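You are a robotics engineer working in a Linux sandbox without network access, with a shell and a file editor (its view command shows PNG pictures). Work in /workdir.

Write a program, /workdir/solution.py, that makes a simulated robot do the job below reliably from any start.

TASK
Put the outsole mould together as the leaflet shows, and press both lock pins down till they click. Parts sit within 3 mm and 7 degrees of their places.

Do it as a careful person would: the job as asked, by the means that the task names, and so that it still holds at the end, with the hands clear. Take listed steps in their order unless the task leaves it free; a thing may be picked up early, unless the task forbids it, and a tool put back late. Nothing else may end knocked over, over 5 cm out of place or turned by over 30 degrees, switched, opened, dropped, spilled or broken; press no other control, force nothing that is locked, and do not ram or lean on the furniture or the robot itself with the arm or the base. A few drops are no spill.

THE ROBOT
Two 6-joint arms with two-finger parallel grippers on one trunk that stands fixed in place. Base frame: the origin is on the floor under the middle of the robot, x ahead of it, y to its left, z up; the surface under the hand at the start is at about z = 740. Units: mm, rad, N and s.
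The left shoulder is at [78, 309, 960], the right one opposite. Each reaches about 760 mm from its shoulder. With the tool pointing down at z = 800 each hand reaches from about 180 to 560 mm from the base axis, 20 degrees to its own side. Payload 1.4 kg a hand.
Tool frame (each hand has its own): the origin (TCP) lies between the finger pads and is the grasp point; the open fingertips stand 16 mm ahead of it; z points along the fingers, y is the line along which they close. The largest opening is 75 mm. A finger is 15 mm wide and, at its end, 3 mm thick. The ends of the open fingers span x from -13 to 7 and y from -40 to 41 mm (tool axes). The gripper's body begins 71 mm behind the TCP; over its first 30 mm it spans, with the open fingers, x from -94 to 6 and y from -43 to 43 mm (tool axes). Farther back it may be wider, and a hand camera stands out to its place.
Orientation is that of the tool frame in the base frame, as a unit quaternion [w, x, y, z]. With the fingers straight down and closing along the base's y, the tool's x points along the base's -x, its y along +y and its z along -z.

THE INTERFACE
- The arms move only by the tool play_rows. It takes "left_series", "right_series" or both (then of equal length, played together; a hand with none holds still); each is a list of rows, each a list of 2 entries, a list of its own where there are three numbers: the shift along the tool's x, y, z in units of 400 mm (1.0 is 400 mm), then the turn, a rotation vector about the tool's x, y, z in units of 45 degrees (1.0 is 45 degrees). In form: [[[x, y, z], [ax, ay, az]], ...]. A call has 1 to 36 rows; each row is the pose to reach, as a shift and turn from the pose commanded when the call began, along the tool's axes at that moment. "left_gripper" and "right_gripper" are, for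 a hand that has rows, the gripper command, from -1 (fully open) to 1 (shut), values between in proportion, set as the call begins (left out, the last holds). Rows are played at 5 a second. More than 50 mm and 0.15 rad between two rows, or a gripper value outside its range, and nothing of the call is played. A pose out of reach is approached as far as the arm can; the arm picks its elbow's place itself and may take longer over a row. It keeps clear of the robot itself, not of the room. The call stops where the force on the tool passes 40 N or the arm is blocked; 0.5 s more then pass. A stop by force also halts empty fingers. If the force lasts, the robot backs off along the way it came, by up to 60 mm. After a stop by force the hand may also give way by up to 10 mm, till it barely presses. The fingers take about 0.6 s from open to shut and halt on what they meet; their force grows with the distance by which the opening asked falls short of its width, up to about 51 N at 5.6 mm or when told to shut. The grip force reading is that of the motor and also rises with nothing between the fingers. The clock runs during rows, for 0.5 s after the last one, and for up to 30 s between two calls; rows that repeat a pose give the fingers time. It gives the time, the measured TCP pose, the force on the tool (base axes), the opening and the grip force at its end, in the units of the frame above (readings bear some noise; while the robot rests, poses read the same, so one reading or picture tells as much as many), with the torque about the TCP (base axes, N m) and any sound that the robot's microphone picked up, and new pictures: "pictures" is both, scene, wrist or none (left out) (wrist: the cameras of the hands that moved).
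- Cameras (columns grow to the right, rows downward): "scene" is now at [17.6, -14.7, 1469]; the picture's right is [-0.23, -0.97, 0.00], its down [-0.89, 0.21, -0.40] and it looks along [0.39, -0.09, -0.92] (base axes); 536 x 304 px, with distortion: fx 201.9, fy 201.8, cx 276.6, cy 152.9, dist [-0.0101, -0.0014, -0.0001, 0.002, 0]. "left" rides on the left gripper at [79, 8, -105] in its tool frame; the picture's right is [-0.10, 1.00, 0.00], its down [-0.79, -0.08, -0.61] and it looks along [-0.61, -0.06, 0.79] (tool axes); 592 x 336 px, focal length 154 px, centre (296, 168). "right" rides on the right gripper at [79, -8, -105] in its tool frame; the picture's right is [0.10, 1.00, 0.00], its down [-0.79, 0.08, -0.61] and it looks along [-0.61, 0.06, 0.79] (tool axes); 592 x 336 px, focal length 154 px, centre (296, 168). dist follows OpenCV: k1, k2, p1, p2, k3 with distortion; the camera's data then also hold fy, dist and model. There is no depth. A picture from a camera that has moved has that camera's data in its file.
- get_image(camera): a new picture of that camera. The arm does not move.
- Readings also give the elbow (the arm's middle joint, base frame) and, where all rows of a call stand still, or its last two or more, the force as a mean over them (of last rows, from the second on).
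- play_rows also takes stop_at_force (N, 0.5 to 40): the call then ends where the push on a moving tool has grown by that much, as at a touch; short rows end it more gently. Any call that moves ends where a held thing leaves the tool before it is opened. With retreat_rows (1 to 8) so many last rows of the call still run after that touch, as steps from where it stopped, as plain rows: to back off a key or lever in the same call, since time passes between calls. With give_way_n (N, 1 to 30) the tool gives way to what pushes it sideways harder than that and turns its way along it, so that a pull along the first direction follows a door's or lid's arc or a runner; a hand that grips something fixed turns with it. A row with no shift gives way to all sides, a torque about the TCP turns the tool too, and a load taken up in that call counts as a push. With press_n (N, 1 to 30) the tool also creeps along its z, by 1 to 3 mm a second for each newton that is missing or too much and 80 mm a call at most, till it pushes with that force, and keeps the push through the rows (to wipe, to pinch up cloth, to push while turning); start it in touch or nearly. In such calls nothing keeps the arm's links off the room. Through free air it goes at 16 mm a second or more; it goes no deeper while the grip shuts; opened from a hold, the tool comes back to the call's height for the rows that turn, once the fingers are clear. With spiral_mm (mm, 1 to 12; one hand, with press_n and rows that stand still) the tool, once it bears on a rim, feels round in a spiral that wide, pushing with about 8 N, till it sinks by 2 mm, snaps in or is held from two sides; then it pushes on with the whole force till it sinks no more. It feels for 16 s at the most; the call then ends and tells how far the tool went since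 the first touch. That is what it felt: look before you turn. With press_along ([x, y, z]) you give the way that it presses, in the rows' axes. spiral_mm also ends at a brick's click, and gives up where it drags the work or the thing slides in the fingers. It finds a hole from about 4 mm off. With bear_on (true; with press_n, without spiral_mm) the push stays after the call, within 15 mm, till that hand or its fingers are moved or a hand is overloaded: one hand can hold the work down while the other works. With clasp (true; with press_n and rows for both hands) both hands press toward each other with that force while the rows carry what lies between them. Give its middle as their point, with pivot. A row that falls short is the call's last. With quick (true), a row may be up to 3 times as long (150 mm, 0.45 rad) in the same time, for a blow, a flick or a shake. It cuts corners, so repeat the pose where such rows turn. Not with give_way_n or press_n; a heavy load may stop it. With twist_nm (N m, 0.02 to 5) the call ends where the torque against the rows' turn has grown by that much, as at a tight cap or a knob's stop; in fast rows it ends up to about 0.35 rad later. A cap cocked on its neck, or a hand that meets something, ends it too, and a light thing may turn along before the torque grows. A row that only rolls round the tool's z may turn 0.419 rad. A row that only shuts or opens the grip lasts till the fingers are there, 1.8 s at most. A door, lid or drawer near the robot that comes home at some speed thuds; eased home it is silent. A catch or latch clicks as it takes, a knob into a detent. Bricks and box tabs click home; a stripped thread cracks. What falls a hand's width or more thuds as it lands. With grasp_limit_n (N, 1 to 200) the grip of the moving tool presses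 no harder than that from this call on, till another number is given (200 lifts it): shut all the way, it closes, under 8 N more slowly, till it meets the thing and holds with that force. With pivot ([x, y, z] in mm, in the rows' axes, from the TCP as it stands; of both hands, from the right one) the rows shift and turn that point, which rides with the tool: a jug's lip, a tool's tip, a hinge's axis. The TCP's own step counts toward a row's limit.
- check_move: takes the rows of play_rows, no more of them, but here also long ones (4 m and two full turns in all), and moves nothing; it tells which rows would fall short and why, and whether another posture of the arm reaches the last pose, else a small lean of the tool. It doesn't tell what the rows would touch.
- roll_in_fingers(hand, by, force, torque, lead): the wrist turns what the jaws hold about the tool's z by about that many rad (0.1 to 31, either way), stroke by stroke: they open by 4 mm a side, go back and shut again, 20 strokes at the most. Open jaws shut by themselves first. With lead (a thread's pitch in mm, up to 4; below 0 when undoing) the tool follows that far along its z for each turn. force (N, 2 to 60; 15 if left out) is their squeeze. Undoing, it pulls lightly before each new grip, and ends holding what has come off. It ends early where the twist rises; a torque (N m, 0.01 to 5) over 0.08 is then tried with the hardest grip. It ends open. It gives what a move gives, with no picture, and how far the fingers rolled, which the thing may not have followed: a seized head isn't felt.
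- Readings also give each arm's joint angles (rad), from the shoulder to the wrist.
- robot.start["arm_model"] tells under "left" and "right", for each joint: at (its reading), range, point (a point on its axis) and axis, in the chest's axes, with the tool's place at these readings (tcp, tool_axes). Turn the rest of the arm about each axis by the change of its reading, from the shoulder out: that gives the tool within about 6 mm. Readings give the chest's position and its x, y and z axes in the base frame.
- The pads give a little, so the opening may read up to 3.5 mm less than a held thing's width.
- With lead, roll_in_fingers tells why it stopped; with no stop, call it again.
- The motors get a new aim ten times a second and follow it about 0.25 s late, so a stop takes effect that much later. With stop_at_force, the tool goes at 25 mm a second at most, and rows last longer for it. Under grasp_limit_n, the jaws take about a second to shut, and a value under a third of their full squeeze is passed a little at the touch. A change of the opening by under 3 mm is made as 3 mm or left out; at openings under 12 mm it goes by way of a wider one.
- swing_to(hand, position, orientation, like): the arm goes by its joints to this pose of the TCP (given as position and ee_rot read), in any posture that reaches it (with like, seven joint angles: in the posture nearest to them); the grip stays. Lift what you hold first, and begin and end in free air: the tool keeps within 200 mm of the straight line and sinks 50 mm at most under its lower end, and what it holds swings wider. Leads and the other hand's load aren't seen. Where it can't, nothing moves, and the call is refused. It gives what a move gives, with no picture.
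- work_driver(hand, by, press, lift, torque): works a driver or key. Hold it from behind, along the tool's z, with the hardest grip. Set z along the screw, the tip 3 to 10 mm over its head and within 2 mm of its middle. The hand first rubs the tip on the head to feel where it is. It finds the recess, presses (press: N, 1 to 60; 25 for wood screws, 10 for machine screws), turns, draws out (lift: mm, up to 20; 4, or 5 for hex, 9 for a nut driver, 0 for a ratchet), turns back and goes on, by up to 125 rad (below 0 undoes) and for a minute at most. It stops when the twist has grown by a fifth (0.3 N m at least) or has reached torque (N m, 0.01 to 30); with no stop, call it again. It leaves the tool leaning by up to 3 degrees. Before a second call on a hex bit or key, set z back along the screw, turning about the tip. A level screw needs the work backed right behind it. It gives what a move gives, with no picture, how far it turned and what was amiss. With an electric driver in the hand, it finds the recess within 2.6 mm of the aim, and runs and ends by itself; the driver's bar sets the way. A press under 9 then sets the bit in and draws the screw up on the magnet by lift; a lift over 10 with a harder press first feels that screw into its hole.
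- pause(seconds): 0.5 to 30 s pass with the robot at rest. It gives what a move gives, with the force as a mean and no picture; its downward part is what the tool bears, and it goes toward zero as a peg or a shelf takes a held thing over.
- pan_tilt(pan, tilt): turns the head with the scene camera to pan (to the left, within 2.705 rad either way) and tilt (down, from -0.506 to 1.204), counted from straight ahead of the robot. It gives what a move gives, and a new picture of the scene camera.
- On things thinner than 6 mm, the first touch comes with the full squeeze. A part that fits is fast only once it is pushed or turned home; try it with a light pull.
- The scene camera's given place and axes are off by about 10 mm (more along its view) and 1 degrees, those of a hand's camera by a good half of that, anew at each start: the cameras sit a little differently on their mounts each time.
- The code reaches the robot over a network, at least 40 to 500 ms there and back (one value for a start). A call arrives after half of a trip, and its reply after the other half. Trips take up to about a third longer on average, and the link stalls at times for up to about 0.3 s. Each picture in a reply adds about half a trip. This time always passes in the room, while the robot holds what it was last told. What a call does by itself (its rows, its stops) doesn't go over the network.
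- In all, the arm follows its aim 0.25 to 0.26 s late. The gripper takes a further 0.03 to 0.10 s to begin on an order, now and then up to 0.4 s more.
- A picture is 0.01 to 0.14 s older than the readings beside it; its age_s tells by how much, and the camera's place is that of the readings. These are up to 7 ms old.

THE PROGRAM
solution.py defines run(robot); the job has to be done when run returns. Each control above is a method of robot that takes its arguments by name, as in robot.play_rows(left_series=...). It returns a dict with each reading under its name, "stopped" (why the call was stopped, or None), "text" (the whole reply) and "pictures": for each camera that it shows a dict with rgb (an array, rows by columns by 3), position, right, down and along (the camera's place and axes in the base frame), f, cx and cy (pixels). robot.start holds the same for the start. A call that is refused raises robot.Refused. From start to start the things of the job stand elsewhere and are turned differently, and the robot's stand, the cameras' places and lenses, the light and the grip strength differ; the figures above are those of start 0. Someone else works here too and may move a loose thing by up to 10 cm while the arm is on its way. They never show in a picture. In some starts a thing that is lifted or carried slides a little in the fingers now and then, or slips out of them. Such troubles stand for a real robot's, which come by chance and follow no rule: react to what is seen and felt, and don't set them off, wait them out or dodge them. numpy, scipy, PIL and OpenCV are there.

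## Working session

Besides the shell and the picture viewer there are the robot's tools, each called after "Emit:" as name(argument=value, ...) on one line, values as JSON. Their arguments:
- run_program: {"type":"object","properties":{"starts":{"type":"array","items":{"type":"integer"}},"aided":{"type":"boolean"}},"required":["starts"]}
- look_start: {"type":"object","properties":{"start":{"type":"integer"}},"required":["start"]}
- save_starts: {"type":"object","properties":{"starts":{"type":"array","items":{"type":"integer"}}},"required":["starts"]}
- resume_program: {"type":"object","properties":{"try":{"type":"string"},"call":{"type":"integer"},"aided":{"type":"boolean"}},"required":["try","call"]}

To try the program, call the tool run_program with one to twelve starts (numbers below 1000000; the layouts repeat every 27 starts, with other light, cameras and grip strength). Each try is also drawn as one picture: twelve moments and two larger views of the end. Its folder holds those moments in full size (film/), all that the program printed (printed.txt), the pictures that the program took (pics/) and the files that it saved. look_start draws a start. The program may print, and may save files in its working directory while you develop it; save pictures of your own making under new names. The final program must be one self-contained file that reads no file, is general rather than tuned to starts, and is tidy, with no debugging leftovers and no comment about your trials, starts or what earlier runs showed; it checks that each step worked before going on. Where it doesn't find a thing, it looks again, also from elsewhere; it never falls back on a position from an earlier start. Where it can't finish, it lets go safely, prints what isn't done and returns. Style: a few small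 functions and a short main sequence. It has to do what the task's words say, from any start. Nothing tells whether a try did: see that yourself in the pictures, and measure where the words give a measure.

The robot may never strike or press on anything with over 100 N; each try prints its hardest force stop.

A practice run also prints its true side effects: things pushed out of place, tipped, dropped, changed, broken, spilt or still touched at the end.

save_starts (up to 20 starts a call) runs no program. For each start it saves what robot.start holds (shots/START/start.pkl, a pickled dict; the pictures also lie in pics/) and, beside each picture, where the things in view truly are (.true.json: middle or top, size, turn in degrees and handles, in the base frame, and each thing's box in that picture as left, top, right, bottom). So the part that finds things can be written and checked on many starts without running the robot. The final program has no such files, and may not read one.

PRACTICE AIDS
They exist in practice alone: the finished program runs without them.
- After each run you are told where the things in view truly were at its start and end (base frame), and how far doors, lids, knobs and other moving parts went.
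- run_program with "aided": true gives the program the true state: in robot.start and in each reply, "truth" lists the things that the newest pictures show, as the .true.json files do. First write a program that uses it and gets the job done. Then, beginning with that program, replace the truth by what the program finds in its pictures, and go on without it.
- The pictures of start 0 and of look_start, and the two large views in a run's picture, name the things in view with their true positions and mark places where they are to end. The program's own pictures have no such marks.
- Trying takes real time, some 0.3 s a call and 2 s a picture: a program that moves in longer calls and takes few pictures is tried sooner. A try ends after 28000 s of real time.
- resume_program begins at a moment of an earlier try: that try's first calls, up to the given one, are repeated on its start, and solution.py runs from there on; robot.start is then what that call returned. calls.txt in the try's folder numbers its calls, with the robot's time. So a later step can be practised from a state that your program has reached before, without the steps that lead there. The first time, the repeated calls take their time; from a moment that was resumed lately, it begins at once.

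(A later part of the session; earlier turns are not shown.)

Emit:
resume_program(try="075_start14", call=650, aided=true)

```text
start 14: the program ran to its end; ended at 1688 s after 313 calls; force stops 0; side effects: md lock0 is still touched; picture: runs/077_start14/film.png
truly, at the start (base frame, mm): heel tread plate middle [378.0, -275.0, 752.0], turned 41.0 degrees; arch tread plate middle [460.0, -121.0, 747.0], turned -156.0 degrees; ball tread plate middle [527.0, -187.0, 747.0], turned -165.0 degrees; toe tread plate middle [617.0, -355.0, 747.0], turned -85.0 degrees; size stamp middle [470.0, -232.0, 750.0], turned -168.0 degrees; heel filler middle [662.0, 129.0, 745.0], turned 74.0 degrees; mould frame middle [424.0, 82.0, 751.0], turned -100.0 degrees; mould lid middle [526.0, 306.0, 755.0], turned 3.0 degrees; guide pin middle [617.0, 385.0, 782.0], turned -90.0 degrees; air vent middle [403.0, 385.0, 776.0], turned -90.0 degrees; guide pin middle [577.0, 385.0, 782.0], turned -90.0 degrees; air vent middle [369.0, 385.0, 776.0], turned -90.0 degrees; pouring bush middle [443.0, 385.0, 779.0], turned -90.0 degrees; lock pin middle [733.0, 386.0, 750.0], turned -66.0 degrees; lock pin middle [446.0, 439.0, 750.0], turned -51.0 degrees; yellow sandal middle [427.0, 645.0, 760.0], turned -5.0 degrees
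truly, at the end (base frame, mm): mould frame middle [546.0, 60.0, 779.0], turned -90.0 degrees; mould lid middle [547.0, 60.0, 805.0], turned -90.0 degrees; guide pin middle [547.0, 154.0, 780.0], turned -123.0 degrees; air vent middle [545.0, 15.0, 805.0], turned 176.0 degrees; guide pin middle [547.0, -34.0, 780.0], turned -147.0 degrees; air vent middle [430.0, 190.0, 747.0], turned -14.0 degrees; pouring bush middle [547.0, 96.0, 803.0], turned -167.0 degrees; lock pin middle [547.0, -59.0, 811.0], turned -160.0 degrees; lock pin middle [446.0, 439.0, 750.0], turned -51.0 degrees; mould leaflet middle [832.0, 72.0, 873.0], turned -101.0 degrees
truly, parts that move: shoe box lid flap turns from 90 (shut) to 0 (open) degrees: 0 at the start, 0 to 0 on the way, 0 at the end
 ends [-17.1   9.   61.1] [-14.7  -0.9  56.4] [-12.6  -0.7  55.7] [-0.6  5.3 55.7] [18.  12.8 52.1] [ 5.8 21.2 61. ] mid [-3.5  7.8]
98 1    centred [ 0.5 14.  50.8] 13 [ 1.  14.6 51.6] lo(121,14,53)t1 f(0,-1) l(0,-2) v(58,-2)t0y-134 v(-67,-1)t0y-165 g0,3
105 1    caught  [ 0.9 14.1 51.3] lo(120,14,53)t1 f(0,-1) l(0,-2) v(58,-2)t0y-134 v(-67,-1)t0y-165 g0,3
122 2 ends [-1.   2.  55.8] [ 1.3  3.  55.4] [21.2  7.8 48.1] [ 8.3 18.6 58.2] [-17.   11.2  62.1] [-16.9  -1.1  56. ] mid [-0.7  6.9]
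137 2    centred [-7.7 10.2 57. ] 14 [-2.1  9.4 57. ] lo(117,8,58)t0 f(0,-1) l(0,-1) v(58,-2)t0y-134 v(-67,-1)t0y-165 g0,3
149 2    caught  [-1.8  9.5 56.6] lo(117,8,58)t0 f(0,-1) l(0,-1) v(58,-2)t0y-134 v(-67,-1)t0y-165 g0,3
172 3 ends [-18.1  -1.   57. ] [-17.   -0.6  56.5] [-6.1 -0.2 56.6] [23.3  4.  46.1] [10.4 23.7 61.6] [-9.  14.3 60.7] mid [-2.8  6.7]
185 3    centred [-6.6 11.9 56.4] 12 [-4.1  9.6 57.5] lo(114,8,58)t0 f(0,-1) l(0,-1) v(58,-2)t0y-134 v(-67,-1)t0y-165 g0,3
196 3    caught  [-4.7  9.5 57.2] lo(114,8,58)t0 f(0,-1) l(0,-1) v(58,-2)t0y-134 v(-67,-1)t0y-165 g0,3
216 4 ends [-2.2  1.2 55.6] [-0.3  2.7 55.6] [20.6  9.2 47.4] [ 8.8 21.3 60.4] [-16.1   8.9  59.7] [-15.8   1.9  56.2] mid [-0.8  7.5]
228 4    centred [-10.4   9.   56.7] 11 [-2.5  9.7 57.3] lo(118,9,58)t1 f(0,-1) l(0,-1) v(58,-2)t0y-134 v(-67,-1)t0y-165 g0,3
238 4    caught  [-2.1  9.7 57.4] lo(118,9,58)t1 f(0,-1) l(0,-1) v(58,-2)t0y-134 v(-67,-1)t0y-165 g0,3
255 5 ends [-3.8 -5.  47. ] [-0.7 -4.3 47. ] [ 3.5 -2.2 47.5] [ 2.7  2.7 50.1] [ 0.2  2.8 50.2] [-3.7  2.  51.8] mid [-0.3 -0.7]
259 5    centred [-1.   0.7 49. ] 3 [-0.8 -0.7 47. ] lo(119,0,49)t0 f(0,0) l(0,0) v(58,-0)t0y-133 v(-67,0)t0y-164 g0,1
265 5    caught  [-0.7 -0.8 41.3] lo(119,0,43)t0 f(0,0) l(0,0) v(58,-0)t0y-134 v(-67,0)t0y-164 g0,0
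276 6 ends [ 3.5  1.1 50.1] [ 2.9  3.8 51.6] [-0.9  4.2 51.2] [-4.5  1.3 50.8] [-3.8 -4.2 48.7] [ 0.4 -3.5 48.3] mid [-0.4  0.5]
280 6    centred [-0.6 -1.7 47.9] 3 [-0.7  0.  47.3] lo(119,0,49)t1 f(0,-1) l(0,-1) v(58,-1)t0y-134 v(-66,0)t0y-164 g0,2
286 6    caught  [-0.3 -0.8 42.2] lo(119,0,43)t1 f(0,-1) l(0,-1) v(58,-1)t0y-134 v(-66,0)t0y-164 g0,0
300 7 ends [-3.4  5.2 53.4] [-4.8  2.7 51.8] [-3.5 -3.  48.1] [-0.4 -3.2 47.9] [ 2.  -1.9 48.5] [ 2.   2.7 51. ] mid [-1.3  0.4]
307 7    centred [ 1.   1.6 48.2] 6 [-0.5 -0.2 46.6] lo(121,0,48)t1 f(1,-1) l(2,0) v(60,-0)t0y-134 v(-64,0)t0y-164 g3,3
313 7    caught  [-1.   0.  39.5] lo(119,0,41)t1 f(0,-1) l(0,0) v(45,-2)t90y176 v(-130,-117)t90y-14 g0,0
```

```bash
cd /workdir; ls; wc -l src/*.py; cat mk.sh; cat src/50_arm.py
```

```text
__pycache__
an.py
cal1.py
cal2.py
cal3.py
ch.py
core.py
cr.py
d1.txt
d2.txt
dev
dims.py
dry.py
e.py
ed.py
fing.py
fitbase.py
gp.py
hop.py
jl.py
kin.py
kin2.py
kk.py
launch.py
lg.sh
lq.sh
mk.sh
mont.py
ortho.py
p1.py
p2.py
p3.py
p4.py
p5.py
p6.py
par.sh
pics
pl.py
rect.py
replay.py
res.py
res2.py
res3.py
rp.py
runs
shots
sn.py
solution.py
src
src_bak1
src_bak2
src_bak3
src_bak4
src_bak5
src_bak6
src_bak7
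start0
t1.py
t10.py
t11.py
t12.py
t13.py
t14.py
t15.py
t16.py
t17.py
t18.py
t19.py
t2.py
t20.py
t21.py
t22.py
t23.py
t24.py
t25.py
t26.py
t27.py
t28.py
t29.py
t3.py
t30.py
t4.py
t5.py
t6.py
t7.py
t8.py
t9.py
t_bl.py
t_body.py
t_body2.py
t_cap.py
t_cap2.py
t_drag.py
t_far.py
t_gap.py
t_pk.py
t_refit.py
t_rel.py
t_st.py
tf.py
tl.py
tr.py
trk.py
v
   153 src/10_geometry.py
   177 src/20_shapes.py
   208 src/30_vision.py
   284 src/40_filter.py
   207 src/50_arm.py
   298 src/60_cell.py
   205 src/70_plan.py
   498 src/80_skills.py
    29 src/90_main.py
  2059 total
#!/bin/bash
cd /workdir; cat src/*.py dev/hook.py "$@" > solution.py; python3 -m py_compile solution.py


# ---------------------------------------------------------------- moving an arm

STICKING = np.array([4, 16, 13, 10, 7, 5]) / 1000
STIFFNESS = np.array([80, 80, 80, 10, 10, 10]) * 1000
LEVERS = np.array([450, 450, 350, 240, 170, 100])
OPEN, EMPTY = 75, 1.5
FINGERTIP = np.array([7, 0, 16])
HAND_BALLS = np.array([(0, 0, 0, 20), (-15, 0, -35, 45), (-44, 0, -90, 68), (60, 0, -105, 35), (-44, 0, -160, 55)])


class Arm(ArmModel):
    """Moves an arm in its joints' terms, leading each joint by what its friction holds back."""

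    def __init__(self, robot, name):
        super().__init__(name, robot.start)
        self.robot, self.aim, self.heard, self.failures = robot, self.angles, '', []
        self.leads = np.array([-STICKING, STICKING])
        self.rest = np.array([0.6 * self.side, 0, 0.3, 1.2, 0, 0])

    def solve(self, tools):
        """The joint readings at which the tool truly has these poses."""
        angles = joint_angles(inverse(self.root()) @ tools)
        return angles - self.bias(angles if angles.ndim == 1 else self.angles)

    def bearing(self, point):
        """The heading from the shoulder to a point."""
        return math.atan2(*(point - self.root()[:3, 3])[1::-1])

    def nearest(self, tool):
        return np.clip(self.solve(tool), JOINT_LOW + 0.03, JOINT_HIGH - 0.03)

    def strain(self, tools):
        """How awkward these poses are for the arm, or how like one that failed; infinite out of reach."""
        angles = self.solve(tools)
        room = np.minimum(angles - JOINT_LOW, JOINT_HIGH - angles)
        cost = (0.1 / np.maximum(room, 0.01)).sum(-1) + 0.7 * np.square(angles[..., 4:]).sum(-1)
        for stretched, scale in ((-0.3, 0.25), (-0.85, 0.07)):
            cost += np.square(np.maximum(stretched - angles[..., 2], 0) / scale)
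        cost += sum(10 * np.exp(-np.square(angles - failure).sum(-1) / 0.15) for failure in self.failures)
        return np.where(room.min(-1) > 0.07, cost, np.inf)

    def balls(self, angles):
        """Rows of middle and radius of balls that take in the hand and the forearm."""
        tool, _, pivots = chain(angles)
        middles = np.vstack([moved(tool, HAND_BALLS[:, :3]), np.linspace(pivots[2], pivots[3], 5)])
        return np.c_[moved(self.root(), middles), np.r_[HAND_BALLS[:, 3], np.full(5, 50)]]

    def gap(self, angles):
        """The room that these joint angles leave to the other arm."""
        mine, theirs = self.balls(angles)[:, None], self.other.balls(self.other.angles)
        return (norm((mine - theirs)[..., :3], axis=2) - (mine + theirs)[..., 3]).min()

    def play(self, aims, width=None, **options):
        """Plays rows through these joint aims."""
        aims = [aim for start, end in zip([self.aim, *aims], aims) for aim in self.sweep(start, end)]
        while len(aims) > 36:
            self.play(aims[:36], width)
            aims = aims[36:]
        start = inverse(chain(self.aim)[0])
        steps = [start @ chain(aim)[0] for aim in aims]
        options[self.name + '_series'] = [[list(step[:3, 3] / 400), list(rotation_vector(step[:3, :3]) / (45 * DEG))]
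                                          for step in steps]
        if width is not None:
            options[self.name + '_gripper'] = float(np.clip(1 - 2 * width / OPEN, -1, 1))
        try:
            reply = self.robot.play_rows(**options)
        except self.robot.Refused as refusal:
            raise Trouble(f'the {self.name} arm refused a move: {refusal}') from None
        self.read(reply)
        self.heard += str(reply.get('heard', ''))
        self.aim = self.angles if reply['stopped'] else np.array(aims[-1])
        if reply['stopped'] or 'out of reach' in reply['text']:
            self.settle_aim()
            if reply['stopped'] or np.abs(self.angles - aims[-1]).max() > 0.04:
                raise Trouble(f"the {self.name} arm fell short: {reply['stopped'] or 'out of reach'}")
        if self.load and self.width < EMPTY:
            raise Trouble(f'the {self.load.name} slipped out of the fingers')
        return reply

    def settle_aim(self):
        """Makes the pose at which the arm stands its commanded pose."""
        tool = self.shoulder @ chain(self.angles)[0]
        turn = np.roll(Rotation.from_matrix(tool[:3, :3]).as_quat(), 1)
        with contextlib.suppress(self.robot.Refused):
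            reply = self.robot.swing_to(hand=self.name, position=list(tool[:3, 3]), orientation=list(turn))
            self.aim = self.angles
            self.read(reply)

    def sweep(self, start, end, step=35):
        """Joint aims that lead evenly from start to end."""
        poses = [chain(angles)[0] for angles in np.linspace(start, end, 5)]
        twists = np.array([twist_between(a, b) for a, b in zip(poses, poses[1:])])
        count = 4 * max(norm(twists[:, :3], axis=1).max() / step, norm(twists[:, 3:], axis=1).max() / 0.12)
        return list(np.linspace(start, end, int(count) + 2)[1:])

    def line(self, start, end, step):
        """Joint aims that keep the tool on the straight line between two poses."""
        twist = twist_between(start, end)
        count = int(max(norm(twist[:3]) / step, norm(twist[3:]) / 0.07)) + 1
        return [self.nearest(nudged(start, twist * (k + 1) / count)) for k in range(count)]

    def loading(self, angles, force, point):
        """How far the aims must lead the joints for a point of the hand to exert this force."""
        push = force @ self.root()[:3, :3]
        return np.r_[push, np.cross(chain(angles)[0][:3, :3] @ point, push)] @ jacobian(angles) / STIFFNESS

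    def led(self, path):
        """The aims that lead each joint along a path against its friction and the load, and the share of each lead."""
        def carrying(angles):
            return self.loading(angles, self.load.weight * UP, self.load.pose[:3, 3]) if self.load else 0

        low, high = self.leads
        share, aims = np.clip((self.aim - self.angles - carrying(self.angles) - low) / (high - low), 0, 1), []
        for last, angles in zip([self.angles, *path], path):
            share = np.clip(share + (angles - last) * LEVERS, 0, 1)
            aims.append(angles + carrying(angles) + low + share * (high - low))
        return aims, share

    def follow(self, path, width=None):
        """Moves along a path through free air and learns the leads from what is missing at its end."""
        aims, share = self.led(path + path[-1:])
        self.play(aims, width)
        missing = path[-1] - self.angles
        if np.abs(missing).max() < 0.025:
            self.leads += 0.3 * np.clip(missing, -0.01, 0.01) * [share == 0, share == 1]
            self.leads = np.clip(self.leads, np.outer((-2, 0.1), STICKING), np.outer((-0.1, 2), STICKING))

    def glide(self, tool, step=8):
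        self.follow(self.line(self.tool(), tool, step))

    def creep(self, tool, push, tolerances):
        """Brings the load to its place in a tool pose in small steps, over it first and then down; gives what is left.

        Where it is held up, it pushes harder and harder until it has reached the given push.
        """
        def way(to):
            return (to @ self.load.pose - self.load.where())[:3, 3]

        force, nearest = np.zeros(3), norm(way(tool) / tolerances)
        for _ in range(24):
            if norm(way(tool) / tolerances) < 1 or norm(force) > push:
                break
            step = raised(tool, max(-way(tool)[2] - 2, 0))
            self.urge([(step, force, 1)] * 2)
            if norm(way(tool) / tolerances) < nearest - 0.6 / min(tolerances):
                force, nearest = force / 2, norm(way(tool) / tolerances)
            else:
                force = force + push / 5.5 * unit(way(step))
        left = way(tool)
        self.settle_aim()
        return left

    def urge(self, steps):
        """Goes through steps of (tool pose, force, rows), loading the joints so that the load or fingertip pushes thus."""
        path, loads, start, before = [], [], self.tool(), np.zeros(3)
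        point = self.load.pose[:3, 3] if self.load else FINGERTIP
        for tool, force, rows in steps:
            for share in np.arange(1, rows + 1) / rows:
                path.append(self.nearest(nudged(start, twist_between(start, tool) * share)))
                loads.append(self.loading(path[-1], before + (force - before) * share, point))
            start, before = tool, force
        return self.play(list(np.add(self.led(path)[0], loads)))

    def grip(self, width):
        self.play([self.aim] * 5, width)

    def squeeze(self):
        """Shuts the fingers gently before it shuts them hard, as a blow can fling a tapering part away."""
        self.settle_aim()
        for limit, rows in ((15, 7), (200, 3)):
            self.play([self.aim] * rows, 0, grasp_limit_n=limit)


# ---------------------------------------------------------------- keeping clear of things

@functools.lru_cache(maxsize=None)
def gripper_points(width):
    """Rows of a point on the hand, in the tool's frame, and the room that it needs."""
    points = []
    for z in (16, 13, 9, 4, -3, -11, -22, -34, -45, -56):
        back = np.interp(z, (-56, -34, 13, 16), (-55, -42.6, -12.8, -8))
        thick = np.interp(z, (-50, -11, 14), (24, 7.4, 3.1))
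        room = np.interp(z, (-56, 13), (6, 1))
        for x in np.linspace(back, 7, int((7 - back) / 8) + 2):
            points += [(x, side * (width / 2 + y), z, room) for side in (-1, 1) for y in (0, thick)]
    points += [(x, y, z, 8) for x in np.linspace(-94, 6, 8) for y in np.linspace(-43, 43, 7) for z in (-71, -101)]
    points += [(x, y, -105, 24) for x in (25, 50, 79) for y in (-14, 14)]
    return np.array(points + [(-44, 0, -135, 50), (-44, 0, -175, 60)])


def clearance(points, room, things):
    """The least spare room between these points and the table or any of the things."""
    least = (points[..., 2] - room).min()
    room = np.broadcast_to(room, points.shape[:-1])
    for thing in things:
        local = moved(inverse(thing.pose), points)
        near = (np.abs(local - thing.middle) < thing.extent + room[..., None] + 25).all(-1)
        if near.any():
            least = min(least, *((prism.distance(local[near]) - room[near]).min() for prism in thing.prisms))
    return least


def hand_clearance(tools, widths, things):
    points = np.vstack([gripper_points(round(width)) for width in widths])
    return clearance(np.array([moved(tool, points[:, :3]) for tool in tools]), points[:, 3], things)
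```

```bash
cd /workdir; cat src/60_cell.py
```

```text
# ---------------------------------------------------------------- looking and finding

LOOSE = {'green': ['heel', 'arch', 'ball', 'toe'], 'pale': ['frame', 'lid'], 'brown': ['stocked rack', 'filler'],
         'yellow': ['stamp', 'bush'], 'red': ['lock pin'], 'copper': ['vent'], 'steel': ['guide pin']}
SURVEY = [(-300, -80), (-400, -170), (-380, 100), (-200, 110), (-100, -170),
          (220, -140), (380, -50), (280, 110), (70, 68), (-70, 68)]
ON_TABLE = np.array([3, 3, 0.2, 0.003, 0.003, 0.08])
IN_RACK = np.array([2, 2, 0.5, 0.01, 0.01, 0])
ABOUT = np.array([1, 1, 1, 1.5 * DEG, 1.5 * DEG, 1 * DEG])
ON_A_PART = np.array([3, 3, 2.5, 0.12, 0.12, 0.08])


def looking(point, distance, yaw, pitch):
    """The tool's pose and the camera's place for a look at a point just beyond the fingers."""
    axes = hand_axes(yaw, pitch)
    eye = point - axes @ (-0.29, 0, 0.956) * distance
    return pose(eye - axes @ (79, 0, -105), axes), eye


class Cell(World):
    """The robot at the table: it travels, looks and finds the parts."""

    def __init__(self, robot):
        super().__init__([Arm(robot, 'right'), Arm(robot, 'left')])
        self.arm, self.watchers, self.eyes, self.leads = self.arms[0], [], [], []
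        self.missing = [*LOOSE['green'], *LOOSE['pale'], *LOOSE['brown'], 'stamp', 'lock pin', 'lock pin']
        self.fallen, self.suspects = set(), set()
        self.add('next workplace', pose((-645, 0, 0)), np.zeros(6))

    def named(self, name):
        return [thing for thing in self.things if thing.name == name]

    def standing(self, but=None):
        return [thing for thing in self.things if not thing.holder and thing is not but]

    def obstacles(self, arm):
        load = arm.other.load
        return self.standing() + ([Thing(load.name, load.where())] if load else [])

    def path_clearance(self, arm, path, width):
        tools = [arm.root() @ chain(angles + arm.bias(arm.angles))[0] for angles in path]
        needed = min(15, arm.gap(arm.angles) - 5)
        least = min(hand_clearance(tools, {width, arm.width}, self.obstacles(arm)),
                    *(tool[2, 3] - 50 for tool in tools), *(arm.gap(angles) - needed for angles in path))
        if arm.load:
            points = np.array([moved(tool @ arm.load.pose, arm.load.corners[::3]) for tool in tools])
            least = min(least, clearance(points, np.array(3), self.standing()))
        return least

    def travel(self, arm, tool, width=None):
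        """Takes a hand to a pose, after the other hand has made room."""
        self.park(arm.other)
        self.arm, self.watchers = arm, []
        self.route(arm, tool, width)

    def route(self, arm, tool, width=None):
        """Goes up, across and down to a pose, no higher than is needed to keep clear of everything."""
        start, routes = arm.tool(), []
        for height, pull in itertools.product((0, 20, 45, 75, 110, 150), (0, 0.3, 0.7)):
            level = max(start[2, 3], tool[2, 3]) + height
            above = [raised(end, level - end[2, 3]) for end in (start, tool)]
            first, last = (arm.nearest(end) for end in above)
            middle = (first + last) / 2
            middle[1:4] += pull * (arm.rest - middle)[1:4]
            path = [first] + arm.sweep(first, middle, 12) + arm.sweep(middle, last, 12)
            routes.append((self.path_clearance(arm, path, width or arm.width), above, first, middle, last))
            if routes[-1][0] > 22:
                break
        room, above, first, middle, last = max(routes, key=lambda route: route[0] - route[1][0][2, 3] / 50)
        if room < 0:
            raise Trouble(f'the {arm.name} hand has no free way')
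        arm.follow([*arm.line(start, above[0], 20), first, *arm.sweep(first, middle), *arm.sweep(middle, last), last,
                    last, *arm.line(above[1], tool, 12)], width)

    def park(self, arm):
        if norm(arm.angles - arm.rest) > 0.1:
            self.route(arm, arm.tool(arm.rest))

    def picture(self, arm):
        reply = arm.play([arm.aim], pictures='wrist')
        self.age(arm)
        return View(arm, reply['pictures'][arm.name])

    def look(self, arm, view=None):
        """Takes a picture and fits to it all that is known and near."""
        view = view or self.picture(arm)
        things = [thing for thing in self.things if thing.prisms[0].tone
                  and norm(thing.where()[:3, 3] - view.camera[:3, 3]) < 300 + 2 * thing.extent[0]]
        view.shares = dict.fromkeys(self.things, -1)
        if things:
            shares, kept = self.observe(view, things, least=0.62)
            if not kept:
                self.doubt((arm, 'wobble'), 3 * ARM_ERRORS['wobble'])
                shares, _ = self.observe(view, things)
            view.shares.update(zip(things, shares))
        for thing, share in view.shares.items():
            if share > 0.5:
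                self.suspects.discard(thing)
            elif 0 <= share < 0.15:
                self.suspects.add(thing)
        return view

    def reconsider(self, view, thing, where):
        """Takes a thing to stand at another pose if that fits the picture better."""
        before = thing.pose, self.covariance.copy()
        thing.pose = where
        self.doubt(thing, ABOUT, afresh=True)
        (share,), kept = self.observe(view, [thing], least=max(view.shares[thing] + 0.1, 0.3))
        if kept:
            view.shares[thing] = share
        else:
            thing.pose, self.covariance = before

    def look_at(self, point, distance, arms=None):
        """Looks at a point from the best place near this distance, and not from where it did lately."""
        point, options = np.array(point, float), []
        for arm in arms or self.arms:
            for turn, pitch, farther in itertools.product((0, -25, 25, -55, 55), range(-30, 51, 10), (0, 40, 100, 180)):
                tool, eye = looking(point, distance + farther, arm.bearing(point) + turn * DEG, pitch * DEG)
                again = sum(max(0.8 - norm(unit(eye - point) - unit(before - point)), 0)
                            for before, aim in self.eyes[-12:] if norm(point - aim) < 30)
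                cost = farther / 50 + ((pitch + 10) / 35) ** 2 + (arm is not self.arm) + 6 * again
                options.append((cost + arm.strain(tool), arm, tool, eye))
        round_it = point + np.array([(0, 0, 0), (22, 0, -6), (-22, 0, -6), (0, 22, -6), (0, -22, -6)])
        others = [thing for thing in self.standing() if clearance(point[None] * (1, 1, 0) + 15 * UP, np.zeros(1), [thing]) > 0]
        options = [(cost + hidden(round_it, eye, others) @ (6, 1, 1, 1, 1), arm, tool, eye)
                   for cost, arm, tool, eye in sorted(options, key=lambda option: option[0])[:120] if cost < np.inf]
        for _, arm, tool, eye in sorted(options, key=lambda option: option[0]):
            if hand_clearance([tool], {OPEN}, self.standing()) > 12:
                self.eyes.append((eye, point))
                self.travel(arm, tool, OPEN)
                return self.look(arm)
        raise Trouble('no hand can look there')

    def watch(self, arm):
        """Sends the other hand to look at this one's load from the side, until one of them travels."""
        watcher, point, options = arm.other, arm.load.where()[:3, 3], []
        if self.watchers:
            return
        for distance, turn, pitch in itertools.product(range(230, 351, 30), range(-40, 41, 10), range(20, 61, 10)):
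            tool = looking(point, distance, watcher.bearing(point) + turn * DEG, pitch * DEG)[0]
            cost = watcher.strain(tool) + 12 * (tool[:3, 1] @ arm.tool()[:3, 1]) ** 2 - 6 * tool[2, 2] + distance / 15
            if cost < np.inf:
                room = min(hand_clearance([tool], {0}, self.obstacles(watcher)), watcher.gap(watcher.solve(tool)) - 10)
                options.append((cost + max(32 - room, 0), tool))
        for _, tool in sorted(options, key=lambda option: option[0])[:3]:
            with contextlib.suppress(Trouble):
                self.route(watcher, tool, 0)
                self.watchers = [watcher]
                return
        self.park(watcher)

    def find_mould(self, arm):
        """Finds the fixed base and learns the arm's errors from a few views of it."""
        for aside in (0, 60, -60):
            self.travel(arm, pose((-40 * arm.side + aside, -100, 240), hand_axes((90 - 15 * arm.side) * DEG, 15 * DEG)))
            view = self.picture(arm)
            if self.find_fingers(view) > 0.5 and self.find_base(view):
                break
        else:
            raise Trouble(f'the {arm.name} camera does not find the base')
        views = []
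        for x, y, z, yaw, pitch in ((20, -100, 190, 15, 40), (100, -70, 150, -15, 20), (110, -130, 130, 55, 25),
                                    (40, -110, 120, 0, 30)):
            tool = pose((-arm.side * x, y, z), hand_axes((90 - arm.side * yaw) * DEG, pitch * DEG))
            if arm.strain(tool) < np.inf:
                self.travel(arm, tool)
                views.append(self.picture(arm))
                self.observe(views[-1], [self.base, None])
        return views

    def find_leaflet(self, views):
        turns = np.arange(-24, 25) * DEG
        score, foot = views[0].search('leaflet foot', pose((0, 160, 0)), (0, 160), 160, turns, [self.base], views[1:])[0]
        if score < 0.1:
            raise Trouble('the leaflet is not to be seen')
        self.add('leaflet', foot @ pose(axes=rot_x(75 * DEG)), np.zeros(6))

    def get_ready(self):
        """Finds the mould with each hand, what stands in the way, and the parts."""
        right, left = self.arms
        views = self.find_mould(right)
        self.add('robot', right.root() @ inverse(right.shoulder), np.zeros(6))
        self.find_leaflet(views + self.find_mould(left))
        self.survey(self.missing)

    def recognise(self, view, names, spot, radius):
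        """The name and pose of the part that fits best near the spot, if any does."""
        fits = [(1.05, None, None)]
        for name in set(names):
            for rest in rests(name) if name in self.fallen or name in RACK_SEATS else rests(name)[:1]:
                turns = [0] if name in ROUND and abs(rest[2, 2]) > 0.5 else np.arange(0, 360, 5) * DEG
                matches = view.search(name, pose(spot) @ rest, spot, radius, turns, self.standing())
                for _ in range(4):
                    if matches and matches[0][0] > 0.15:
                        score, where = matches[0]
                        thing = self.add(name, where, ON_A_PART if spot[2] else ON_TABLE)
                        fits.append((min(0.25 + score / 2, 0.65) + self.observe(view, [thing], least=2)[0][0], name, where))
                        self.remove(thing)
                        matches = [match for match in matches if norm(twist_between(where, match[1])[3:]) > 0.6]
        return max(fits, key=lambda fit: fit[0])[1:]

    def forget(self, thing):
        """Counts a part as missing, to be looked for first where it was."""
        self.note(moved(thing.where(), thing.middle)[:2], [thing.name], 300 if thing.extent[0] > 100 else 160)
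        self.missing.append(thing.name)
        self.remove(thing)

    def note(self, spot, names, distance):
        self.leads.append({'spot': spot, 'names': names, 'distance': distance, 'looks': 0})

    def rack_places(self, name):
        depth = 20 if name == 'guide pin' else 7
        return [self.named('rack')[0].pose @ pose((x, 0, RACK_TOP - depth)) for x in RACK_SEATS.get(name, ())]

    def stock_rack(self, view, where):
        """Expects the small parts in the rack's seats; the rack counts as found only if the bush is seen there."""
        things = [self.add('rack', where, ON_TABLE)]
        self.observe(view, things)
        things += [self.add(name, place, IN_RACK) for name in RACK_SEATS for place in self.rack_places(name)]
        if self.observe(view, self.named('bush'))[0][0] < 0.45:
            self.missing.append('stocked rack')
            for thing in things:
                self.remove(thing)

    def ground(self, view, spot):
        """The point on top of a thing, or on the table, on which a part lies that appears at this spot."""
        for height in range(LID_TOP, 0, -1):
            point = np.c_[view.shadow(np.array([(*spot, 8)]), height + 8), height]
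            if clearance(point - 0.5 * UP, np.zeros(1), self.standing()) < 0:
                return point[0]
        return np.r_[spot, 0]

    def follow_blobs(self, view, aim):
        """Recognises the missing things that are near enough in this view, and notes the rest for a closer look."""
        for tone, kinds in LOOSE.items():
            blobs = view.blobs(tone, self.standing()) if set(kinds) & set(self.missing) else []
            for area, spot in sorted(blobs, key=lambda blob: -blob[0]):
                names = [name for name in kinds if (name in self.missing or tone == 'green')
                         and 0.25 < area / cv2.contourArea(np.float32(SHAPES[name][0].outline)) < 12]
                if clearance(np.array([(*spot, 9)]), np.array(8), self.standing()) < 0:
                    names = [name for name in names if name in self.fallen]
                if not set(names) & set(self.missing):
                    continue
                large = area > 2500 and tone != 'green'
                ground = self.ground(view, spot) if set(names) & self.fallen else np.r_[spot, 0]
                spot = ground[:2]
                near = norm(ground - view.camera[:3, 3]) < (380 if large else 230) or norm(spot - aim) < 25
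                name, where = self.recognise(view, names, ground, 60 if large else 16) if near else (None, None)
                if name in self.missing:
                    self.missing.remove(name)
                    if name == 'stocked rack':
                        self.stock_rack(view, where)
                    else:
                        self.observe(view, [self.add(name, where, ON_A_PART if ground[2] else ON_TABLE)])
                if (not name or name in self.missing) and all(norm(spot - lead['spot']) > 25 for lead in self.leads):
                    self.note(spot, names, 300 if large else 160)

    def survey(self, wanted):
        """Looks over the table until none of the wanted parts is missing; tells whether that came about."""
        spots = list(SURVEY)
        for _ in range(50):
            if not set(wanted) & set(self.missing):
                break
            leads = [lead for lead in self.leads if lead['looks'] < (2 if spots else 3) and set(lead['names']) & set(self.missing) & set(wanted)
                     and (lead['distance'] > 200 or self.named('rack'))
                     and all(norm(lead['spot'] - moved(thing.pose, thing.middle)[:2]) > 20 for thing in self.standing())]
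            if leads:
                lead = min(leads, key=lambda lead: 1000 * lead['looks'] + norm(lead['spot'] - self.arm.tool()[:2, 3]))
                lead['looks'] += 1
                spot, distance = lead['spot'], lead['distance']
            elif spots:
                spot, distance = np.array(spots.pop(0)), 280
            else:
                break
            try:
                self.follow_blobs(self.look_at((*spot, 12), distance), spot)
            except Trouble:
                continue
        self.leads = []
        return not set(wanted) & set(self.missing)

    def peek(self, name):
        """Looks for a round part that stands so close behind the base that only its shaded far rim shows."""
        prism, wall = SHAPES[name][0], self.base.extent[1]
        radius, spots, self.eyes = prism.outline[0, 0], [], []
        for x in (100, 50, 0, -50, -100):
            view = self.look_at((x, wall + 10, prism.top - 6), 170)
            rim = np.argwhere(view.plan_view('brown', (0, 0), 150, prism.top, 1, self.standing()) > 0)[:, ::-1] - 150
            rim = rim[(rim[:, 1] > wall) & (rim[:, 1] < wall + 3 * radius)]
            if len(rim) > 8:
                rim = rim[rim[:, 1] > rim[:, 1].max() - 2.5]
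                spots.append((rim[:, 0].mean(), max(rim[:, 1].max() + 1.5 - radius, wall + radius), 0))
        if spots:
            self.missing.remove(name)
            self.add(name, pose(np.median(spots, 0)), ON_TABLE / 2)
```

```bash
cd /workdir; cat src/80_skills.py | head -260
```

```text
# ---------------------------------------------------------------- picking and fitting

# A seat is a place on another part. The part meets it entry mm higher up. half is half the width of
# what goes in, or below zero that of a hole which goes over a peg. Along x, apart points away from a
# neighbour, and snug to the end of the pocket against which the part is to lie; it may be lowered short
# of its place by so many mm. A lock pin's place is where its lock stops it until it is pressed.
Seat = collections.namedtuple('Seat', 'name on place entry half apart snug short', defaults=(0, 0, 0))
SEATS = [
    Seat('stamp', 'base', (*STAMP_AT, 15.5), 7.5, 5.6),
    Seat('arch', 'base', (np.mean(PLATE_X['arch']), 0, POCKET_FLOOR), 13.5, -6.8),
    Seat('heel', 'base', (np.mean(PLATE_X['heel']), 0, POCKET_FLOOR), 5, 22, apart=-1, snug=-1),
    Seat('toe', 'base', (np.mean(PLATE_X['toe']), 0, POCKET_FLOOR), 5, 28, snug=1, short=4),
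    Seat('ball', 'base', (np.mean(PLATE_X['ball']), 0, POCKET_FLOOR), 5, 28, apart=1),
    Seat('filler', 'heel', (0, 0, 16), 8, -3.2, snug=-1),
    Seat('guide pin', 'base', (GUIDE_X, 0, 12), 16, 4.9),
    Seat('guide pin', 'base', (-GUIDE_X, 0, 12), 16, 4.9),
    Seat('frame', 'base', (0, 0, BASE_TOP), 40, -5.6),
    Seat('lid', 'base', (0, 0, 50), 18, -5.6),
    Seat('bush', 'lid', (BUSH_X, 0, 0.5), 7.5, 4.8),
    Seat('vent', 'lid', (VENT_X[1], 0, 0.5), 7.5, 3.1),
    Seat('vent', 'lid', (VENT_X[0], 0, 0.5), 7.5, 3.1),
    Seat('lock pin', 'lid', (LOCK_X, 0, -7), 15, 3.4),
    Seat('lock pin', 'lid', (-LOCK_X, 0, -7), 15, 3.4)]
CAUGHT_TIP, STOPPED_TIP, LOCKED_TIP = 39.5, 35, 16
ALONG_X, ALONG_Y = np.eye(3)[:2]
AT_GRIP = np.array([0.5, 0.4, 0.3, 0.7 * DEG, 0.7 * DEG, 2 * DEG])
IN_HAND = np.array([0.1, 0.1, 0.1, 0.3 * DEG, 0.1 * DEG, 0.2 * DEG])
AT_RELEASE = np.array([1.5, 1.5, 2, 2.5 * DEG, 2.5 * DEG, 1.5 * DEG])
IN_SEAT = np.array([0.6, 0.6, 0.2, 0.003, 0.003, 0.006])
IN_PLAY = np.array([1, 1, 0.1, 0.002, 0.002, 0.008])
PUSH = 3.5


def entering(seat, goal, way, lean, shift):
    """The pose of a part that leans towards a way with its low edge at the seat's mouth, shifted from there."""
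    pivot = goal[:3, 3] + seat.half * way + seat.entry * UP
    return pose(pivot + shift, rotation(np.cross(UP, way) * lean)) @ pose(-pivot) @ raised(goal, seat.entry)


def view_line(tool):
    """The level direction in which the hand's camera looks."""
    return unit(np.cross(tool[:3, 1], UP))


def clicked(sounds):
    return 'snap' in sounds or 'click' in sounds


class Fitter(Cell):
    """Picks parts up and fits them."""

    def __init__(self, robot):
        super().__init__(robot)
        self.fitted, self.locked, self.origin = {}, set(), None

    def place_of(self, seat):
        return self.named(seat.on)[0].pose @ pose(seat.place)

    def goal_of(self, seat, stance):
        return pose(self.place_of(seat)[:3, 3] - seat.short * seat.snug * ALONG_X, stance[:3, :3])

    def loosen(self):
        """Allows for the play that the lid, with all that is in it, has on the guide pins."""
        for seat, thing in self.fitted.items():
            if 'lid' in (seat.name, seat.on):
                self.doubt(thing, IN_PLAY)

    def home_in(self, arm, target, tolerance, looks=3):
        """Moves and looks until the tool stands this near to the pose that target gives."""
        def miss():
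            return norm(twist_between(arm.tool(), target())[:3] * (1, 1, 0.4))

        for _ in range(looks):
            for _ in range(4):
                arm.glide(target())
                if miss() < tolerance or miss() > 9:
                    break
            self.look(arm)
            if miss() < tolerance + 0.5:
                break
        if miss() > 6:
            raise Trouble(f'something is in the way of the {arm.name} hand')

    def pick(self, thing, hold):
        arm, turn = hold.arm, inverse(thing.pose) @ hold.start

        def tool(height):
            return raised(thing.pose @ turn @ hold.grip, height)

        doubted = thing in self.suspects
        self.travel(arm, tool(35), hold.opening)
        if 0 <= self.look(arm).shares[thing] < 0.25:
            self.suspects.add(thing)
            self.fallen |= {thing.name} if doubted else set()
            raise Trouble(f'the {thing.name} is not where it was')
        self.home_in(arm, lambda: tool(18), 1.5)
        self.home_in(arm, lambda: tool(0), 1.2, 2)
        arm.squeeze()
        if abs(arm.width + 1 - hold.width) > 4 or arm.width < EMPTY:
            arm.grip(max(arm.width + 10, hold.opening))
            self.doubt(thing, AT_RELEASE)
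            raise Trouble(f'the {thing.name} is not between the fingers')
        thing.pose = self.origin = thing.pose @ turn
        self.hand_over(thing, arm)
        off = thing.pose @ hold.grip
        thing.pose = pose((0, -off[1, 3], 0)) @ thing.pose
        self.doubt(thing, AT_GRIP * (1 + 6 * norm(turn[:2, 2])))
        self.look(arm)
        arm.glide(raised(arm.tool(), 30))
        self.check_load(arm)

    def check_load(self, arm):
        """Sees from each camera at hand whether the held part has slid down or swung between the pads."""
        thing = arm.load
        slide = np.r_[0.4 * arm.tool()[2, :3], 0, 0, 0]
        swing = carried_twist(pose((0, 0, 10)), thing.pose) @ (0, 0, 0, 0, (2 if self.watchers else 0.5) * DEG, 0)
        slip = np.c_[slide, swing, np.diag(IN_HAND)]
        self.doubt(thing, slip)
        view = self.picture((self.watchers or [arm])[0])
        share = self.look(view.arm, view).shares[thing]
        for scale in (4, 12) if 0 <= share < 0.75 else ():
            before = self.covariance.copy()
            self.doubt(thing, scale * slip)
            if self.observe(view, [thing], least=max(0.5, share + 0.2))[1]:
                break
            self.covariance = before
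        if self.watchers:
            self.look(arm)

    def ways_in(self, arm, seat, goal, line, full):
        """The directions along a line in which the held part may be drawn into a seat, best first, each with its lean."""
        grip, found = inverse(arm.load.pose), []

        def cost(way, lean):
            tools = np.array([entering(seat, goal, way, lean, way * along - 2 * UP) @ grip for along in (-8, 3)])
            return arm.strain(tools).max() - 5 * min(hand_clearance(tools, {arm.width}, self.standing()), 0)

        for way in (line, -line):
            found.append(min(((cost(way, full * share) + 12 * (1 - share), way, full * share) for share in (1, 0.7, 0.4)),
                             key=lambda option: option[0]))
        found.sort(key=lambda option: option[0])
        return [option[1:] for option in found if option[0] <= found[0][0] + 8]

    def hover(self, arm, tool, watched):
        """Brings the held part close over its seat; tool gives the pose for a height over the seat's mouth."""
        self.loosen()
        if norm(twist_between(arm.tool(), tool(12))[:2]) > 25:
            self.travel(arm, tool(28))
            self.check_load(arm)
        if watched:
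            self.watch(arm)
        arm.glide(tool(13))
        arm.settle_aim()
        self.check_load(arm)
        self.home_in(arm, lambda: tool(3), 1, 2)

    def slip_between(self, arm, seat, stance, shift, attempt):
        """Tips the held plate, slides it down along one neighbour, and rights it between the two."""
        slot = seat._replace(entry=arm.load.prisms[0].top, half=arm.load.extent[0])
        sides = sorted(self.ways_in(arm, slot, stance, ALONG_X, 12 * DEG), key=lambda option: option[0][0])
        side, tip = sides[attempt // 2 % len(sides)]

        def tool(gap, up, lean=tip):
            where = entering(slot, self.goal_of(seat, stance), side, lean, shift - gap * side + up * UP)
            return where @ inverse(arm.load.pose)

        self.hover(arm, lambda up: tool(5, up), attempt)
        arm.creep(tool(5, -4), 1.5, (2, 3, 0.8))
        push = 1.5 * side - 2 * UP
        arm.urge([(tool(1, -6), 0 * UP, 4), (tool(-1, -9), push, 5), (tool(-1, -9, 0), push, 7)])

    def feel_in(self, arm, seat, stance, way, lean, aside, attempt):
        """Leans the held part, draws its low edge over the seat until it catches, and rights it."""
        back, apart = -min(abs(seat.half) + 3.5, 8), seat.apart * ALONG_X

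        def tool(along, up, leaning=1, gap=0):
            shift = way * along + np.cross(UP, way) * aside + UP * up + apart * gap
            return entering(seat, self.goal_of(seat, stance), way, lean * leaning, shift) @ inverse(arm.load.pose)

        if seat.name == 'ball':
            self.slip_between(arm, seat, stance, back * way, attempt)
        else:
            self.hover(arm, lambda up: tool(back, up, gap=4), attempt or seat.name == 'lid')
        down, drag = -PUSH * UP - 1.5 * apart, 0.6 * PUSH * way
        arm.urge([(tool(back, 2), -apart, 2 + 2 * abs(seat.apart)), (tool(back, -1), down, 3), (tool(3, -2), down + drag, 12)])
        arm.urge([(arm.tool(), down + drag, 1), (tool(0, -3, 0), down + 0.5 * drag, 5), (tool(0, -5, 0), -PUSH * UP, 3)])

    def sink(self, arm, seat, goal):
        """Pushes the held part down into its seat, rocking it where it sticks; tells whether it went in."""
        thing = arm.load

        def offset():
            return thing.where()[:3, 3] - goal[:3, 3]

        def tool(shift, turn=0):
            return pose(shift) @ goal @ pose(axes=rot_z(turn)) @ inverse(thing.pose)

        for _ in range(8):
            height = offset()[2]
            if norm(offset()[:2]) > 9 or height < 0.5:
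                break
            arm.urge([(arm.tool(), -PUSH * UP, 1), (tool(UP * max(height - 12, -2)), -PUSH * UP, 6)])
            if offset()[2] > max(height - 3, 1):
                height = offset()[2]
                arm.urge([(tool(1.5 * way + UP * (height - 1), way[0] * DEG), 2.5 * (way - UP), 4)
                          for way in (ALONG_Y, -ALONG_Y, ALONG_X, -ALONG_X)] + [(tool(UP * (height - 3)), -PUSH * UP, 4)])
                if offset()[2] > height - 3:
                    break
        arm.settle_aim()
        self.check_load(arm)
        return norm(offset()[:2]) < 9 and offset()[2] < max(seat.entry - 10, seat.entry / 2)

    @staticmethod
    def push_snug(arm, seat):
        """Slides the held part to the end of its seat, with the fingertips raised over the pocket's rim."""
        lift = np.clip(BASE_TOP + 2.5 - moved(arm.tool(), FINGER_CORNERS)[:, 2].min(), 0, 2.5)
        arm.creep(raised(arm.tool(), lift), 1.5, (4, 4, 0.8))
        snug = pose((3 + seat.short) * seat.snug * ALONG_X) @ arm.tool()
        arm.urge([(arm.tool(), 0 * UP, 1), (snug, seat.snug * (1 + seat.short / 4) * ALONG_X, 4 + seat.short)])
        arm.settle_aim()

    def insert(self, arm, seat, stance):
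        """Feels the held part into its seat; the other hand watches the lid, and any part that missed once.

        Into a round seat it is drawn along the camera's view, in which places are least well known.
        """
        line = view_line(stance @ inverse(arm.load.pose)) if seat.name in (*ROUND, 'arch') else ALONG_Y
        lean = math.copysign(min(12 * DEG, 1.75 / abs(seat.half)), seat.half)
        for attempt, aside in enumerate((0, 0, 0, 0) if seat.name in ('heel', 'ball') else (0, 0, 0, 1.5, -1.5, -1.5, 1.5)):
            ways = self.ways_in(arm, seat, stance, line, lean)
            self.feel_in(arm, seat, stance, *ways[attempt % len(ways)], aside, attempt)
            if self.sink(arm, seat, self.goal_of(seat, stance)):
                break
            arm.glide(raised(arm.tool(), self.place_of(seat)[2, 3] + seat.entry + 13 - arm.load.where()[2, 3]))
        else:
            raise Trouble(f'the {seat.name} does not go in')
        if seat.snug:
            self.push_snug(arm, seat)
        if seat.name == 'lid':
            self.steer(arm, lambda: raised(self.place_of(seat), 3))
            self.set_down(arm, self.place_of(seat), 2)

    def steer(self, arm, target):
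        """Moves and looks until the held part stands in the pose that target gives."""
        thing = arm.load
        for _ in range(3):
            arm.glide(target() @ inverse(thing.pose), 4)
            arm.creep(target() @ inverse(thing.pose), 2.5, (0.9, 0.9, 2.5))
            self.check_load(arm)
            miss = twist_between(thing.where(), target())
            if norm(miss[:2]) < 1.5 and norm(miss[3:5]) < 2 * DEG:
                break

    def set_down(self, arm, where, push):
        """Lowers the held part straight down to a pose; gives the height over it at which it was held up."""
        return -arm.creep(where @ inverse(arm.load.pose), push, (9, 9, 0.6))[2]

    def thread(self, arm, seat, stance):
```

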